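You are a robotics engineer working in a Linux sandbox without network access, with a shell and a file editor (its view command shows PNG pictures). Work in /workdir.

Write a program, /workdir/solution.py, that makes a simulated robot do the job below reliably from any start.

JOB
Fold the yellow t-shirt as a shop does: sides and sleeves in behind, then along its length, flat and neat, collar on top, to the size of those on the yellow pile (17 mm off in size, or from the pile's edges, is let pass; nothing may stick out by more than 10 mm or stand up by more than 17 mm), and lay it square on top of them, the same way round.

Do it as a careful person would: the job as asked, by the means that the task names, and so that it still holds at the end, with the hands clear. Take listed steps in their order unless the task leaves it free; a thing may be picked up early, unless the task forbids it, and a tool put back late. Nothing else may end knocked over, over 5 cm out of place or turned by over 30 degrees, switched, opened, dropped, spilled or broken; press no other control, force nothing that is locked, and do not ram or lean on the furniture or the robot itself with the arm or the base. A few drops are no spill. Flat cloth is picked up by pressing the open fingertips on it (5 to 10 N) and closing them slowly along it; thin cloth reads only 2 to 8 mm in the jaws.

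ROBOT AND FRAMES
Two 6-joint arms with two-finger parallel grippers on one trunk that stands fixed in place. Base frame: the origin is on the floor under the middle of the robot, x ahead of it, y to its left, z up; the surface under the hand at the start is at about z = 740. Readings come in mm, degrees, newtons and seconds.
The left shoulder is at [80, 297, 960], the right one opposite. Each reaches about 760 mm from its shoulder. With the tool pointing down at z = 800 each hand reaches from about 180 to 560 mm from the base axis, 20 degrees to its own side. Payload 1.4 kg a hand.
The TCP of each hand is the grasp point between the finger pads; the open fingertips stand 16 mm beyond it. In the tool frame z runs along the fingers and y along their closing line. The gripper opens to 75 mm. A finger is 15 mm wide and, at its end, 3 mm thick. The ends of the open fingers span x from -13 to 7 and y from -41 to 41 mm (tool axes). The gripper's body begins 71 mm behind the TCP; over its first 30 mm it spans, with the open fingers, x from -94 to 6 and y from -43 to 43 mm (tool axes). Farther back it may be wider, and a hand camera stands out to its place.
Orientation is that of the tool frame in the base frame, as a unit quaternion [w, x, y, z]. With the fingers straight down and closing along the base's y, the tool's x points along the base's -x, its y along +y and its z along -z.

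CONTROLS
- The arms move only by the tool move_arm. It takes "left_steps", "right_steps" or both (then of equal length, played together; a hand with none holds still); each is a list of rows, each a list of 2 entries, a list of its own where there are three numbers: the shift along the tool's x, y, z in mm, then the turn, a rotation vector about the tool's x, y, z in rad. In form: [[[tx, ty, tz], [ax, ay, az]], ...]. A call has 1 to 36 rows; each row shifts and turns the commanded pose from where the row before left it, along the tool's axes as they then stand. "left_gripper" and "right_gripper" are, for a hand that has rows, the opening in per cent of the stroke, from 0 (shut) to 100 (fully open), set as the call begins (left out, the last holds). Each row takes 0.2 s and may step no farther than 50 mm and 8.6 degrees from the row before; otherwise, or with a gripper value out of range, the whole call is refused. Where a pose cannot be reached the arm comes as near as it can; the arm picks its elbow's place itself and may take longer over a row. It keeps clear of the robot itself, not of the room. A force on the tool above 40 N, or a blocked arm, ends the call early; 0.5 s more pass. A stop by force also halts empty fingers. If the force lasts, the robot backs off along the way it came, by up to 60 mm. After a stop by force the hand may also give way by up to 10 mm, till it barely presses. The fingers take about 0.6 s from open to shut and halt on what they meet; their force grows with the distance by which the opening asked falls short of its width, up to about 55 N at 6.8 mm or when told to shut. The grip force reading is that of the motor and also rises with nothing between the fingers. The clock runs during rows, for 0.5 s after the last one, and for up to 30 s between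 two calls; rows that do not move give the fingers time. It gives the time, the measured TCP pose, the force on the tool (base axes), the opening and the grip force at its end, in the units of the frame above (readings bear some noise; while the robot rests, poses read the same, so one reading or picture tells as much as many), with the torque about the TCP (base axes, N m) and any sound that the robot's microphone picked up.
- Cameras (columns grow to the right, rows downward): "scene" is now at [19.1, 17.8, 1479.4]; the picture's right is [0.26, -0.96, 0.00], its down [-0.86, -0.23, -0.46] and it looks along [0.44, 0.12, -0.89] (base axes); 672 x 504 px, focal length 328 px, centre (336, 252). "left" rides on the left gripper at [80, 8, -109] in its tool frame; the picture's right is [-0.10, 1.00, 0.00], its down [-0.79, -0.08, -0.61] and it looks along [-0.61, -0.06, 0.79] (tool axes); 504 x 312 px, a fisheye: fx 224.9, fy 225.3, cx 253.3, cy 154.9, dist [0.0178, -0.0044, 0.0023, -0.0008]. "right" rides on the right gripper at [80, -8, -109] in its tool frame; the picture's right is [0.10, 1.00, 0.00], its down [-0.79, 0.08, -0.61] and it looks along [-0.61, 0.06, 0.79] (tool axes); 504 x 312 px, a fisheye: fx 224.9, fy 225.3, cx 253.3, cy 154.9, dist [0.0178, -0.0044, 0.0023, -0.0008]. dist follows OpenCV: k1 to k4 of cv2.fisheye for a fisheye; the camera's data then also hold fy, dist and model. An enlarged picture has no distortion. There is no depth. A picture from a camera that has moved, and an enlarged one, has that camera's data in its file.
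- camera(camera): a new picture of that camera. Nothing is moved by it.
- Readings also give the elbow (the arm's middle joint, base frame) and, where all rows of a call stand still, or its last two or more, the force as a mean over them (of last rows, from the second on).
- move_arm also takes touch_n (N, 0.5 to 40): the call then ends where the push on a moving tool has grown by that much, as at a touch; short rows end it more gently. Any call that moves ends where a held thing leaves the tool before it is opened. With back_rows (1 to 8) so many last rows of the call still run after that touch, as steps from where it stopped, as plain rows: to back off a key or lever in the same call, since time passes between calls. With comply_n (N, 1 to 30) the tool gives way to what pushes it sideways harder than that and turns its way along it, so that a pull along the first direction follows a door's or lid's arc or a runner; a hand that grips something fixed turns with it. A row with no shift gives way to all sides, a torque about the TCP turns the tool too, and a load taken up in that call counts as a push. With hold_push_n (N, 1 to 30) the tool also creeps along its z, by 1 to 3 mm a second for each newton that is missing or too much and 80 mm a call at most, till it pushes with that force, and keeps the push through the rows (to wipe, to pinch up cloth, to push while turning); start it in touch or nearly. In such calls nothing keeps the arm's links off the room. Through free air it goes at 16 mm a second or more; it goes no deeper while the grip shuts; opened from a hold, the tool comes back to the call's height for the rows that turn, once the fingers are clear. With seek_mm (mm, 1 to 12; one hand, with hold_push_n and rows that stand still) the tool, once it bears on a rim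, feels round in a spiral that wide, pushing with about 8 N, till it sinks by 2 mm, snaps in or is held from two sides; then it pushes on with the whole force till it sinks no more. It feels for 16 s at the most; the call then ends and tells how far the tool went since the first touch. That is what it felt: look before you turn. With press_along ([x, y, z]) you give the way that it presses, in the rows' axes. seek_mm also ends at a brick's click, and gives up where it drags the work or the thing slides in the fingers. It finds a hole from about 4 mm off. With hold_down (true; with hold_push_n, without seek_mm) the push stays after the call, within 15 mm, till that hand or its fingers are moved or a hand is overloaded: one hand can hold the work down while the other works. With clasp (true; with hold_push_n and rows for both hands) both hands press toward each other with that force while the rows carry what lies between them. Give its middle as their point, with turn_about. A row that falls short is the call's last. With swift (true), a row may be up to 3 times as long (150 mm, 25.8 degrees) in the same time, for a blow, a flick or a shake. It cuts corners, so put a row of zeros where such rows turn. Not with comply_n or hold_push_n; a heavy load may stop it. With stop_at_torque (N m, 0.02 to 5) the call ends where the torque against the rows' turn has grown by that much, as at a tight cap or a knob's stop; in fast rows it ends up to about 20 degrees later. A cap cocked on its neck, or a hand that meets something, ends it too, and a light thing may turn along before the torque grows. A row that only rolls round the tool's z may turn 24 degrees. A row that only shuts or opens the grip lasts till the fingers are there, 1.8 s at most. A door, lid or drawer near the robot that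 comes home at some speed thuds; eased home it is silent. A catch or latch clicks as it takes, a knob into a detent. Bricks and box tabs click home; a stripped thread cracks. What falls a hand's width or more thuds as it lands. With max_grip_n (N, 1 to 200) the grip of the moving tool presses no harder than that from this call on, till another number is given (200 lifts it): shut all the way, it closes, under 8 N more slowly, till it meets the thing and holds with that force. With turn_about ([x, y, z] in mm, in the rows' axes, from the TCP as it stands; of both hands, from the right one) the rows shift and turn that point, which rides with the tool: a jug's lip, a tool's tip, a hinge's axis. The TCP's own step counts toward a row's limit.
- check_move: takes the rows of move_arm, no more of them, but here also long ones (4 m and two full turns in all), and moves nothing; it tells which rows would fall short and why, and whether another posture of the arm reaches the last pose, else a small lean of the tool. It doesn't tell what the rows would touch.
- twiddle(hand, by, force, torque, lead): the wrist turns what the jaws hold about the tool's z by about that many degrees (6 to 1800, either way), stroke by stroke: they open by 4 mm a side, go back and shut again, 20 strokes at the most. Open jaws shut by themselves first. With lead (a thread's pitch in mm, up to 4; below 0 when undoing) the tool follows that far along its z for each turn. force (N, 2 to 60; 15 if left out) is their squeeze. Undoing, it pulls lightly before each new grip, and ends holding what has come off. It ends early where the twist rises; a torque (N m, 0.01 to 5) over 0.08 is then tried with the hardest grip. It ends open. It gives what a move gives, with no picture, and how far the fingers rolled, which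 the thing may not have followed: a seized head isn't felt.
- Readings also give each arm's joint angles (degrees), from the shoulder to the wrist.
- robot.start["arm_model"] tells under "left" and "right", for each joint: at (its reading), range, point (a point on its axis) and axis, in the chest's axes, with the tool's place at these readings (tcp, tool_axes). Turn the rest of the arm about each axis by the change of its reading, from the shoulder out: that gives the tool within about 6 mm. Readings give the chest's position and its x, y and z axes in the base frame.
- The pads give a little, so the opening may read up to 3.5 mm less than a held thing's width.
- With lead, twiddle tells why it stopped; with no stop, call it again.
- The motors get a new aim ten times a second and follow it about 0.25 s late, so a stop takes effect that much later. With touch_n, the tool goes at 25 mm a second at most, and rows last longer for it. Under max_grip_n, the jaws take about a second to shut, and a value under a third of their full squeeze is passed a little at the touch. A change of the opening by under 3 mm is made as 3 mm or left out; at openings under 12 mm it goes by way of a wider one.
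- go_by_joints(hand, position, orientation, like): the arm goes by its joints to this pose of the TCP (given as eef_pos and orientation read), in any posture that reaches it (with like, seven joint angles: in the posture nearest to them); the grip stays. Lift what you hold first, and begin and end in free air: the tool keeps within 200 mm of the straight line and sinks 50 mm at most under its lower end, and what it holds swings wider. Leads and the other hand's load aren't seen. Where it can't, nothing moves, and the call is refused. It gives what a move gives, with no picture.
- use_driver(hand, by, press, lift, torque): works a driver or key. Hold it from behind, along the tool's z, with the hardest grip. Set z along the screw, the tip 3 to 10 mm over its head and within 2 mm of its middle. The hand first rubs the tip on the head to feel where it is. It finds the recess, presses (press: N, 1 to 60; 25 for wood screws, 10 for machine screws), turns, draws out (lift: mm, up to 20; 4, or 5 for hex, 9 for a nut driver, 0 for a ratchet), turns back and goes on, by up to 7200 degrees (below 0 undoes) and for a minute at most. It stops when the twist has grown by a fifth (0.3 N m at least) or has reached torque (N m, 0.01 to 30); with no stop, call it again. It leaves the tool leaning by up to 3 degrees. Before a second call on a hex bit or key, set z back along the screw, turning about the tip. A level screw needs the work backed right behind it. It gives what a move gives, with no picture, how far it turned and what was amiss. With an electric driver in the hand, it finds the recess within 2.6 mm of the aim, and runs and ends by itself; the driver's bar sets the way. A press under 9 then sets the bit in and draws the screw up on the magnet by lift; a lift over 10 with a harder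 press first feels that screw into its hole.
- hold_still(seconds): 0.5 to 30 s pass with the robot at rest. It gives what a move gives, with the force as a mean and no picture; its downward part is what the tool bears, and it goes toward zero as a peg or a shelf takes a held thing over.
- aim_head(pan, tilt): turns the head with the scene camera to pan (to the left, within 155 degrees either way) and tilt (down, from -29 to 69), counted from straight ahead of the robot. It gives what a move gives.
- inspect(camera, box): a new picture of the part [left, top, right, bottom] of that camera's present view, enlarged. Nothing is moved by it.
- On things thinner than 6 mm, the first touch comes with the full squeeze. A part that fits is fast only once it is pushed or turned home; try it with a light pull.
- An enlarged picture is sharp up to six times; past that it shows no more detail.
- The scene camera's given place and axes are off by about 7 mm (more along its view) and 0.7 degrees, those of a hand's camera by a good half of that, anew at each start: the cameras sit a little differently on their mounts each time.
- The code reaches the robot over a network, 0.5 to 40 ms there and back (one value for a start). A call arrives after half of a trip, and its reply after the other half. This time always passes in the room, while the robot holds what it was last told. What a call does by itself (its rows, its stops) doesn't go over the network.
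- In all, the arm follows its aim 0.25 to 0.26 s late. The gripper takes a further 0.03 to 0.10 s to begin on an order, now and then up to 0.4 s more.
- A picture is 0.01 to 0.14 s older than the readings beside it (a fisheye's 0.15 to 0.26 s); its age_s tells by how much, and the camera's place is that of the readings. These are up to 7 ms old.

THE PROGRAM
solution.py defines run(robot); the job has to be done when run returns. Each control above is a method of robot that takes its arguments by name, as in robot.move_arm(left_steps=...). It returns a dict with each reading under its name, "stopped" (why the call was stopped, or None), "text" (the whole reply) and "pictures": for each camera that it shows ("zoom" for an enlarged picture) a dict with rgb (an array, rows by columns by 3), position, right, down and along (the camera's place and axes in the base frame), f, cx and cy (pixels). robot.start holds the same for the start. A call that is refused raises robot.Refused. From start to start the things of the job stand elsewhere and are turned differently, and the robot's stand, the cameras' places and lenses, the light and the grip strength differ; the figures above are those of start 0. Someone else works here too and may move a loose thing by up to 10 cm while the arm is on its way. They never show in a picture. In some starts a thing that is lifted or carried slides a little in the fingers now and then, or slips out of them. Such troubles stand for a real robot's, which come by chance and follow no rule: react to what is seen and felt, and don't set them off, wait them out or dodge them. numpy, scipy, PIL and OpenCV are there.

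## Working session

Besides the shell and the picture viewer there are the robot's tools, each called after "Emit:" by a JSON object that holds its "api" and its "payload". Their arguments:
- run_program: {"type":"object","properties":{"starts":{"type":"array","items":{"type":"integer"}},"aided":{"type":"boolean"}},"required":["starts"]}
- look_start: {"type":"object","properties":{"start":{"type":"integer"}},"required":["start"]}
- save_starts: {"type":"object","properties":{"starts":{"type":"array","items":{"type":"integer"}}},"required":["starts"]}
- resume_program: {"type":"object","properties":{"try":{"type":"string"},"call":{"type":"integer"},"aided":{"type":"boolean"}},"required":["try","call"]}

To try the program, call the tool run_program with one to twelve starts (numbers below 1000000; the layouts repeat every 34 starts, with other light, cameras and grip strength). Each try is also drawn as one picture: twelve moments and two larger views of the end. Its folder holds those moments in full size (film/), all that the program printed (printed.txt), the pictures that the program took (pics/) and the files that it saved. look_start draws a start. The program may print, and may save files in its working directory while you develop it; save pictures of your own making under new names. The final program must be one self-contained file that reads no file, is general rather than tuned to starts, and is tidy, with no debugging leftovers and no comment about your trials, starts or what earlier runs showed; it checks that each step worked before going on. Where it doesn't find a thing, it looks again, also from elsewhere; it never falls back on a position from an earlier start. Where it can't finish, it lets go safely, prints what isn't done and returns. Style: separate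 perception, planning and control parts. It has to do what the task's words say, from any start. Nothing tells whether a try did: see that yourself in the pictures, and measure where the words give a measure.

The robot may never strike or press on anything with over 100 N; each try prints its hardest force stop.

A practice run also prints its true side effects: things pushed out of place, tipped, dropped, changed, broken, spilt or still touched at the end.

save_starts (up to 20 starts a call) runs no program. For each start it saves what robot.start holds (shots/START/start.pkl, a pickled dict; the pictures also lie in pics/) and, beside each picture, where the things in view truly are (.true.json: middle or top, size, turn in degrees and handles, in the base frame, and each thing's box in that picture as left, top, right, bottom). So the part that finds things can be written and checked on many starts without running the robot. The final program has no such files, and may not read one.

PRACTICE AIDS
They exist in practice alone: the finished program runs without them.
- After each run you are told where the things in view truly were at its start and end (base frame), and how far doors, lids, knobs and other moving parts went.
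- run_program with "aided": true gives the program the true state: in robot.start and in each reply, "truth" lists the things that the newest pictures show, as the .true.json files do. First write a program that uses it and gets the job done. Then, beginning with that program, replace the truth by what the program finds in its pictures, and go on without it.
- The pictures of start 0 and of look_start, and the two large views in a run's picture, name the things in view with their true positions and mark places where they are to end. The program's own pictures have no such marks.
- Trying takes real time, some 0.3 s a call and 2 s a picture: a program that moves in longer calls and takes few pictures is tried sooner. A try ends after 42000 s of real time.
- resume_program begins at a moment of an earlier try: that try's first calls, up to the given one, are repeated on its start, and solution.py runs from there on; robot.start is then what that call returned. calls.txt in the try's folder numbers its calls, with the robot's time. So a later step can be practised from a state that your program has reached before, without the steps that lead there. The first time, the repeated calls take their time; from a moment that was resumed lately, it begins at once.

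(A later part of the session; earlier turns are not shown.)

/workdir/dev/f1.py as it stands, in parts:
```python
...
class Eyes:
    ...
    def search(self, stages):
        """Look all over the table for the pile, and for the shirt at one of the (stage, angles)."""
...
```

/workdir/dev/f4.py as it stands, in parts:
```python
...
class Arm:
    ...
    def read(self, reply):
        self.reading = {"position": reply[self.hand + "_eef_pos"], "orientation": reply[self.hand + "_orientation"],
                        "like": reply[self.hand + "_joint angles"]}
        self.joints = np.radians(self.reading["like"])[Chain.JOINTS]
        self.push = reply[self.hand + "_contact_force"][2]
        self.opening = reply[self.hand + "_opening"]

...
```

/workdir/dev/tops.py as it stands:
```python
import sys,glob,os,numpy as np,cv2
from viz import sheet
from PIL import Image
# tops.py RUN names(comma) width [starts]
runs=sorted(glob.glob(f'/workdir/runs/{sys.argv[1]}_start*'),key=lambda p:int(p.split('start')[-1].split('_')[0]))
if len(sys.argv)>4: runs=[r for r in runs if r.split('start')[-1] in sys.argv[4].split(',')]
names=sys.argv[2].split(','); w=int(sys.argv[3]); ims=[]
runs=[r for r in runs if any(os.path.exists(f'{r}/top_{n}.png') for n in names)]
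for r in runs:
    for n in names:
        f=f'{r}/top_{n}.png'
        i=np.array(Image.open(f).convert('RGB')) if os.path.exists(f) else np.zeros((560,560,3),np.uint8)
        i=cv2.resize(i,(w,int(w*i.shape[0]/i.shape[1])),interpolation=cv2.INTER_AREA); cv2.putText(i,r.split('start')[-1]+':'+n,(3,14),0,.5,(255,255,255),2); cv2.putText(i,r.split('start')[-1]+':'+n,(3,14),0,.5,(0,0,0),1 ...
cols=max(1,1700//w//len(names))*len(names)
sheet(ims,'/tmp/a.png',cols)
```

View /tmp/a.png

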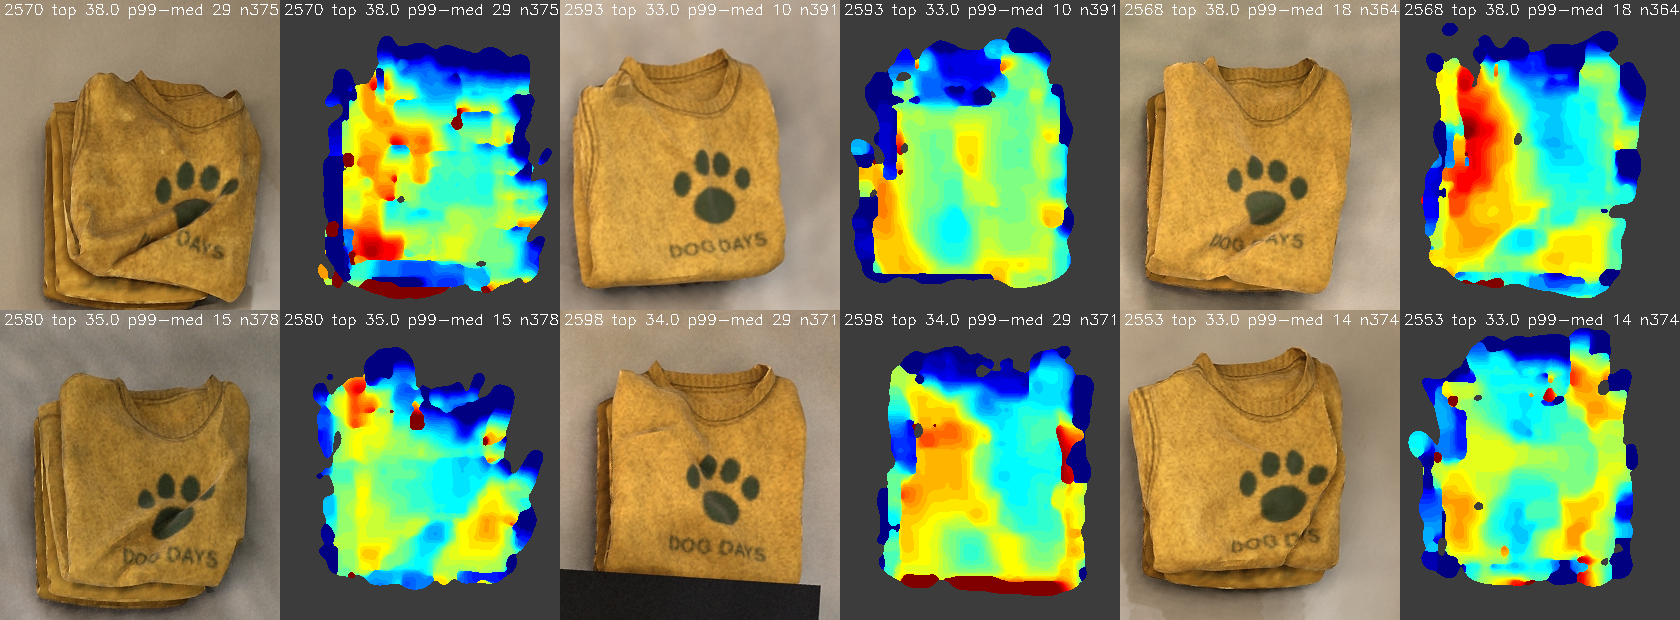

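```bash
cd /workdir/dev; cat > t82.py <<'E'
import re,glob,sys,numpy as np
np.set_printoptions(precision=0,suppress=True,linewidth=200)
for d in sorted(glob.glob(f'/workdir/runs/{sys.argv[1]}_start*')):
    L=open(d+'/log.txt').read().split('\n'); k=[i for i,l in enumerate(L) if l.startswith('EXP pat')][-1]
    t=[l for l in L[:k+4] if 'TRUTH' in l][-1]; s=[l for l in L[:k] if 'SLAB top' in l][-1]
    c,yaw,_=eval(s.split('top ')[1]); a=np.radians(yaw); R=np.array([[np.cos(a),np.sin(a)],[-np.sin(a),np.cos(a)]])
    co=np.array(eval(re.search(r'corners (\[\[.*?\]\])',t).group(1)))[:,:2]; lo=(co-c[:2])@R.T
    own=t.split('own ')[1]; own=eval(own); own=np.array(list(own.values()) if isinstance(own,dict) else own)
    pk=[l for l in L if l.startswith('folded: ')][-1]
    print(d[-4:],lo.round().tolist(),'| own',((own[:,:2]-c[:2])@R.T).round().tolist(),re.search(r'end \d+ width \d+',pk).group(0))
E
python3 t82.py 037; grep -h "t=" /workdir/runs/037_start2562/log.txt | tail -3; tail -5 /workdir/runs/037_start2562/calls.txt | cut -c1-200
```

```text
2553 [[-102.0, 92.0], [-87.0, -91.0], [109.0, -83.0], [69.0, 135.0]] | own [[91.0, 78.0], [85.0, 4.0], [43.0, 65.0], [40.0, 33.0]] end 224 width 190
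2557 [[-112.0, -90.0], [117.0, -78.0], [97.0, 104.0], [-117.0, 92.0]] | own [[56.0, 62.0], [38.0, -28.0], [75.0, 48.0], [-40.0, 32.0]] end 244 width 197
2562 [[-118.0, -83.0], [99.0, -103.0], [109.0, 83.0], [-94.0, 95.0]] | own [[68.0, 29.0], [53.0, -46.0], [43.0, 43.0], [-12.0, 64.0]] end 239 width 191
2568 [[-96.0, 99.0], [-121.0, -82.0], [89.0, -105.0], [93.0, 89.0]] | own [[69.0, 34.0], [52.0, -49.0], [43.0, 43.0], [4.0, 63.0]] end 235 width 186
2570 [[-115.0, -93.0], [91.0, -111.0], [81.0, 101.0], [-96.0, 94.0]] | own [[85.0, 57.0], [71.0, -46.0], [31.0, 46.0], [18.0, -0.0]] end 221 width 197
2580 [[-110.0, -78.0], [85.0, -101.0], [78.0, 105.0], [-109.0, 83.0]] | own [[79.0, 52.0], [85.0, -52.0], [23.0, 39.0], [10.0, -10.0]] end 225 width 191
2588 [[-103.0, 86.0], [-105.0, -96.0], [106.0, -91.0], [83.0, 101.0]] | own [[71.0, 21.0], [62.0, -25.0], [46.0, 50.0], [-24.0, 52.0]] end 226 width 185
2593 [[-125.0, 98.0], [-98.0, -101.0], [106.0, -81.0], [71.0, 107.0]] | own [[54.0, 80.0], [52.0, -5.0], [41.0, 69.0], [26.0, 10.0]] end 233 width 196
2598 [[-97.0, 99.0], [-112.0, -91.0], [105.0, -97.0], [102.0, 91.0]] | own [[74.0, 35.0], [52.0, -32.0], [35.0, 52.0], [-9.0, 64.0]] end 230 width 188
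2608 [[-96.0, -93.0], [115.0, -86.0], [127.0, 74.0], [-89.0, 97.0]] | own [[99.0, 64.0], [73.0, -36.0], [53.0, 47.0], [4.0, 4.0]] end 230 width 206
2610 [[-107.0, 108.0], [-111.0, -76.0], [108.0, -73.0], [86.0, 123.0]] | own [[76.0, 70.0], [51.0, -6.0], [52.0, 57.0], [-8.0, 80.0]] end 227 width 190
2616 [[-107.0, -86.0], [95.0, -102.0], [85.0, 98.0], [-94.0, 90.0]] | own [[91.0, 46.0], [67.0, -42.0], [35.0, 51.0], [18.0, 40.0]] end 217 width 192
    r tip=[ 280.4 -387.2  796.4] e=[ 1.6 -2.3 -1.6] h/l/t=-21/4/21 F=1.2 o=6.2
[laid] t=216.2 real=4098 gap=527
    r tip=[ 280.4 -388.7  798.8] e=[-0.  -1.4  0.8] h/l/t=-22/3/20 F=0.7 o=6.2
201 269.1 s inspect
202 270.3 s move_arm
203 271.0 s go_by_joints
204 271.8 s go_by_joints
205 271.8 s inspect
```

```bash
cd /workdir/dev; python3 tops.py 037 strip1,packet1,survey2,end1 420 2553,2593,2610,2570; grep -E "TRUTH|SLAB|^folded|laid|finish|PLAN" /workdir/runs/037_start2553/log.txt | cut -c1-330 | head -40
```

```text
  TRUTH top 749 centre [474, -21, 742] corners [[215, 98, 742], [279, -229, 742], [635, -246, 743], [538, 249, 743]] neck [673, 18, 742] own [[215, 98, 742], [279, -229, 742], [635, -246, 743], [538, 249, 743]]
  SLAB top ([370, -378, 771], 6, 0)
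  SLAB bottom ([382, -369, 750], 4, 0)
[laid] t=37.9 real=954 gap=170
  TRUTH top 766 centre [459, 140, 744] corners [[275, 322, 743], [239, 6, 743], [698, 109, 742], [584, 360, 742]] neck [486, -51, 742] own [[584, 360, 742], [275, 322, 743], [239, 6, 743], [698, 109, 742]]
[laid] t=92.1 real=2258 gap=116
  TRUTH top 773 centre [511, 94, 747] corners [[311, 160, 744], [447, -108, 750], [735, 168, 752], [602, 331, 755]] neck [386, -56, 742] own [[615, 313, 742], [692, 220, 756], [386, 41, 750], [311, 160, 744]]
folded on one side: shift [-17.5  11.4] -1.0 share 0.97 strain 1.0 at [547.7  77.1] -136.0
  TRUTH top 773 centre [505, 99, 747] corners [[310, 143, 744], [446, -105, 750], [730, 176, 751], [609, 322, 743]] neck [384, -54, 742] own [[608, 319, 741], [684, 228, 755], [383, 44, 749], [320, 158, 751]]
[laid] t=124.0 real=2662 gap=77
  TRUTH top 777 centre [513, 104, 749] corners [[348, -25, 742], [457, -93, 750], [712, 219, 750], [592, 327, 746]] neck [392, -48, 742] own [[611, 314, 752], [659, 264, 755], [384, 50, 748], [449, 23, 766]]
folded on both sides: at [670.6 273.7] -130.2 shift [-10.1 -38.1] 7.0 left [80. 84. 81. 80. 81. 83. 85. 88. 91.] right [-84. -80. -81. -81. -82. -82. -84. -90. -92.] end 433 width 166 [381. 408. 426. 427. 426. 424. 425. 427. 434. 424.]
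  TRUTH top 953 centre [287, -2, 819] corners [[164, 40, 921], [258, -136, 926], [482, 12, 749], [418, 156, 751]] neck [210, -59, 941] own [[429, 135, 751], [452, 74, 756], [190, 3, 903], [232, -27, 888]]
[laid] t=162.2 real=3397 gap=45
  TRUTH top 785 centre [393, 61, 755] corners [[270, 107, 746], [343, -62, 744], [530, 16, 749], [416, 189, 756]] neck [498, 101, 742] own [[453, 146, 751], [471, 81, 747], [404, 119, 757], [419, 83, 745]]
folded: at [304.7  17.4] 23.3 shift [22.7 11.1] -2.5 left [ 92.  92.  92.  89.  89.  86.  95. 105. 100.] right [-91. -91. -90. -90. -91. -91. -89. -92. -92.] end 221 width 182 [212. 217. 220. 211. 209. 208. 210. 215. 211. 209.]
PLAN Slide {'skew': 0, 'at': 120.6, 'wanted': 120.6, 'reaches': array([554.9, 493.5]), 'cost': 0.3, 'miss': -0.8, 'slip': array([-23.7, -18.3, -12.7,  -8.9,  -6.4,  -3.4]), 'bows': array([-15.,   0.]), 'reach': 493.5} to [ 566.1 -134.5] 30
[laid] t=198.3 real=3969 gap=504
  TRUTH top 781 centre [545, -129, 753] corners [[415, -100, 750], [512, -259, 745], [684, -163, 742], [551, 3, 752]] neck [646, -75, 742] own [[592, -35, 750], [620, -100, 747], [551, -70, 758], [567, -102, 745]]
folded: at [ 462.4 -188.5] 30.9 shift [-4.7  5.9] 0.5 left [ 95.  93.  94.  95.  96.  92.  96. 106. 101.] right [ -90.  -92.  -95.  -96.  -95.  -96.  -98. -100.  -99.] end 224 width 190 [204. 216. 222. 214. 211. 210. 211. 213. 212. 207.]
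PLAN Tow {'skew': 0, 'cost': -6.3} to [ 368.4 -387.5] 5
  TRUTH top 856 centre [480, -257, 775] corners [[365, -211, 746], [430, -352, 830], [598, -298, 742], [522, -137, 741]] neck [584, -245, 742] own [[551, -186, 750], [555, -259, 750], [504, -206, 758], [511, -244, 748]]
  TRUTH top 854 centre [453, -284, 778] corners [[347, -226, 750], [392, -379, 826], [544, -377, 747], [513, -170, 745]] neck [557, -280, 742] own [[529, -218, 750], [528, -291, 750], [484, -232, 759], [485, -271, 757]]
  TRUTH top 855 centre [433, -305, 785] corners [[324, -256, 758], [366, -405, 827], [526, -397, 752], [491, -190, 746]] neck [532, -302, 742] own [[508, -238, 750], [503, -312, 754], [466, -249, 771], [467, -284, 779]]
  TRUTH top 859 centre [415, -332, 794] corners [[311, -270, 767], [344, -433, 830], [517, -424, 770], [477, -219, 758]] neck [508, -333, 748] own [[492, -269, 751], [491, -339, 769], [452, -276, 786], [452, -310, 789]]
  SLAB top ([363, -387, 771], 4, 0)
  SLAB bottom ([381, -371, 750], 3, 0)
  TRUTH top 822 centre [365, -361, 794] corners [[270, -277, 782], [272, -454, 792], [470, -460, 787], [437, -245, 799]] neck [477, -366, 781] own [[456, -300, 790], [448, -374, 790], [408, -313, 800], [403, -344, 787]]
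  finish off [-4.9 20.1] pull 3
[laid] t=236.6 real=4854 gap=533
  TRUTH top 813 centre [364, -361, 793] corners [[271, -275, 779], [273, -463, 793], [469, -461, 787], [437, -245, 798]] neck [476, -367, 781] own [[456, -301, 790], [447, -375, 790], [408, -313, 800], [403, -344, 787]]
  SLAB top ([363, -387, 771], 3, 0)
[laid] t=251.3 real=5158 gap=530
  TRUTH top 819 centre [364, -372, 794] corners [[263, -291, 796], [283, -484, 793], [473, -464, 784], [427, -251, 805]] neck [476, -368, 782] own [[450, -304, 790], [448, -379, 790], [403, -321, 800], [400, -351, 787]]
  TRUTH top 816 centre [364, -372, 793] corners [[257, -300, 789], [283, -484, 793], [474, -464, 785], [425, -250, 802]] neck [476, -367, 782] own [[450, -304, 790], [448, -379, 790], [403, -321, 800], [401, -352, 787]]
  TRUTH top 816 centre [364, -372, 793] corners [[256, -300, 787], [283, -484, 793], [474, -464, 785], [424, -249, 801]] neck [476, -367, 782] own [[450, -304, 790], [448, -378, 790], [402, -320, 799], [401, -351, 787]]
  TRUTH top 816 centre [364, -372, 793] corners [[256, -300, 786], [283, -484, 793], [473, -464, 784], [425, -249, 798]] neck [476, -367, 782] own [[450, -304, 790], [448, -379, 790], [403, -320, 798], [401, -352, 787]]
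  TRUTH top 815 centre [364, -372, 792] corners [[256, -300, 786], [282, -484, 792], [476, -464, 785], [425, -249, 797]] neck [476, -368, 782] own [[450, -304, 790], [448, -379, 790], [403, -320, 798], [401, -352, 787]]
  TRUTH top 813 centre [364, -372, 792] corners [[256, -300, 786], [282, -484, 792], [476, -464, 785], [425, -249, 798]] neck [476, -368, 782] own [[450, -304, 790], [448, -379, 790], [403, -320, 798], [401, -352, 787]]
  TRUTH top 809 centre [364, -372, 792] corners [[256, -300, 786], [281, -482, 792], [476, -464, 785], [425, -249, 797]] neck [476, -368, 782] own [[450, -304, 790], [448, -379, 790], [403, -320, 798], [401, -352, 787]]
```

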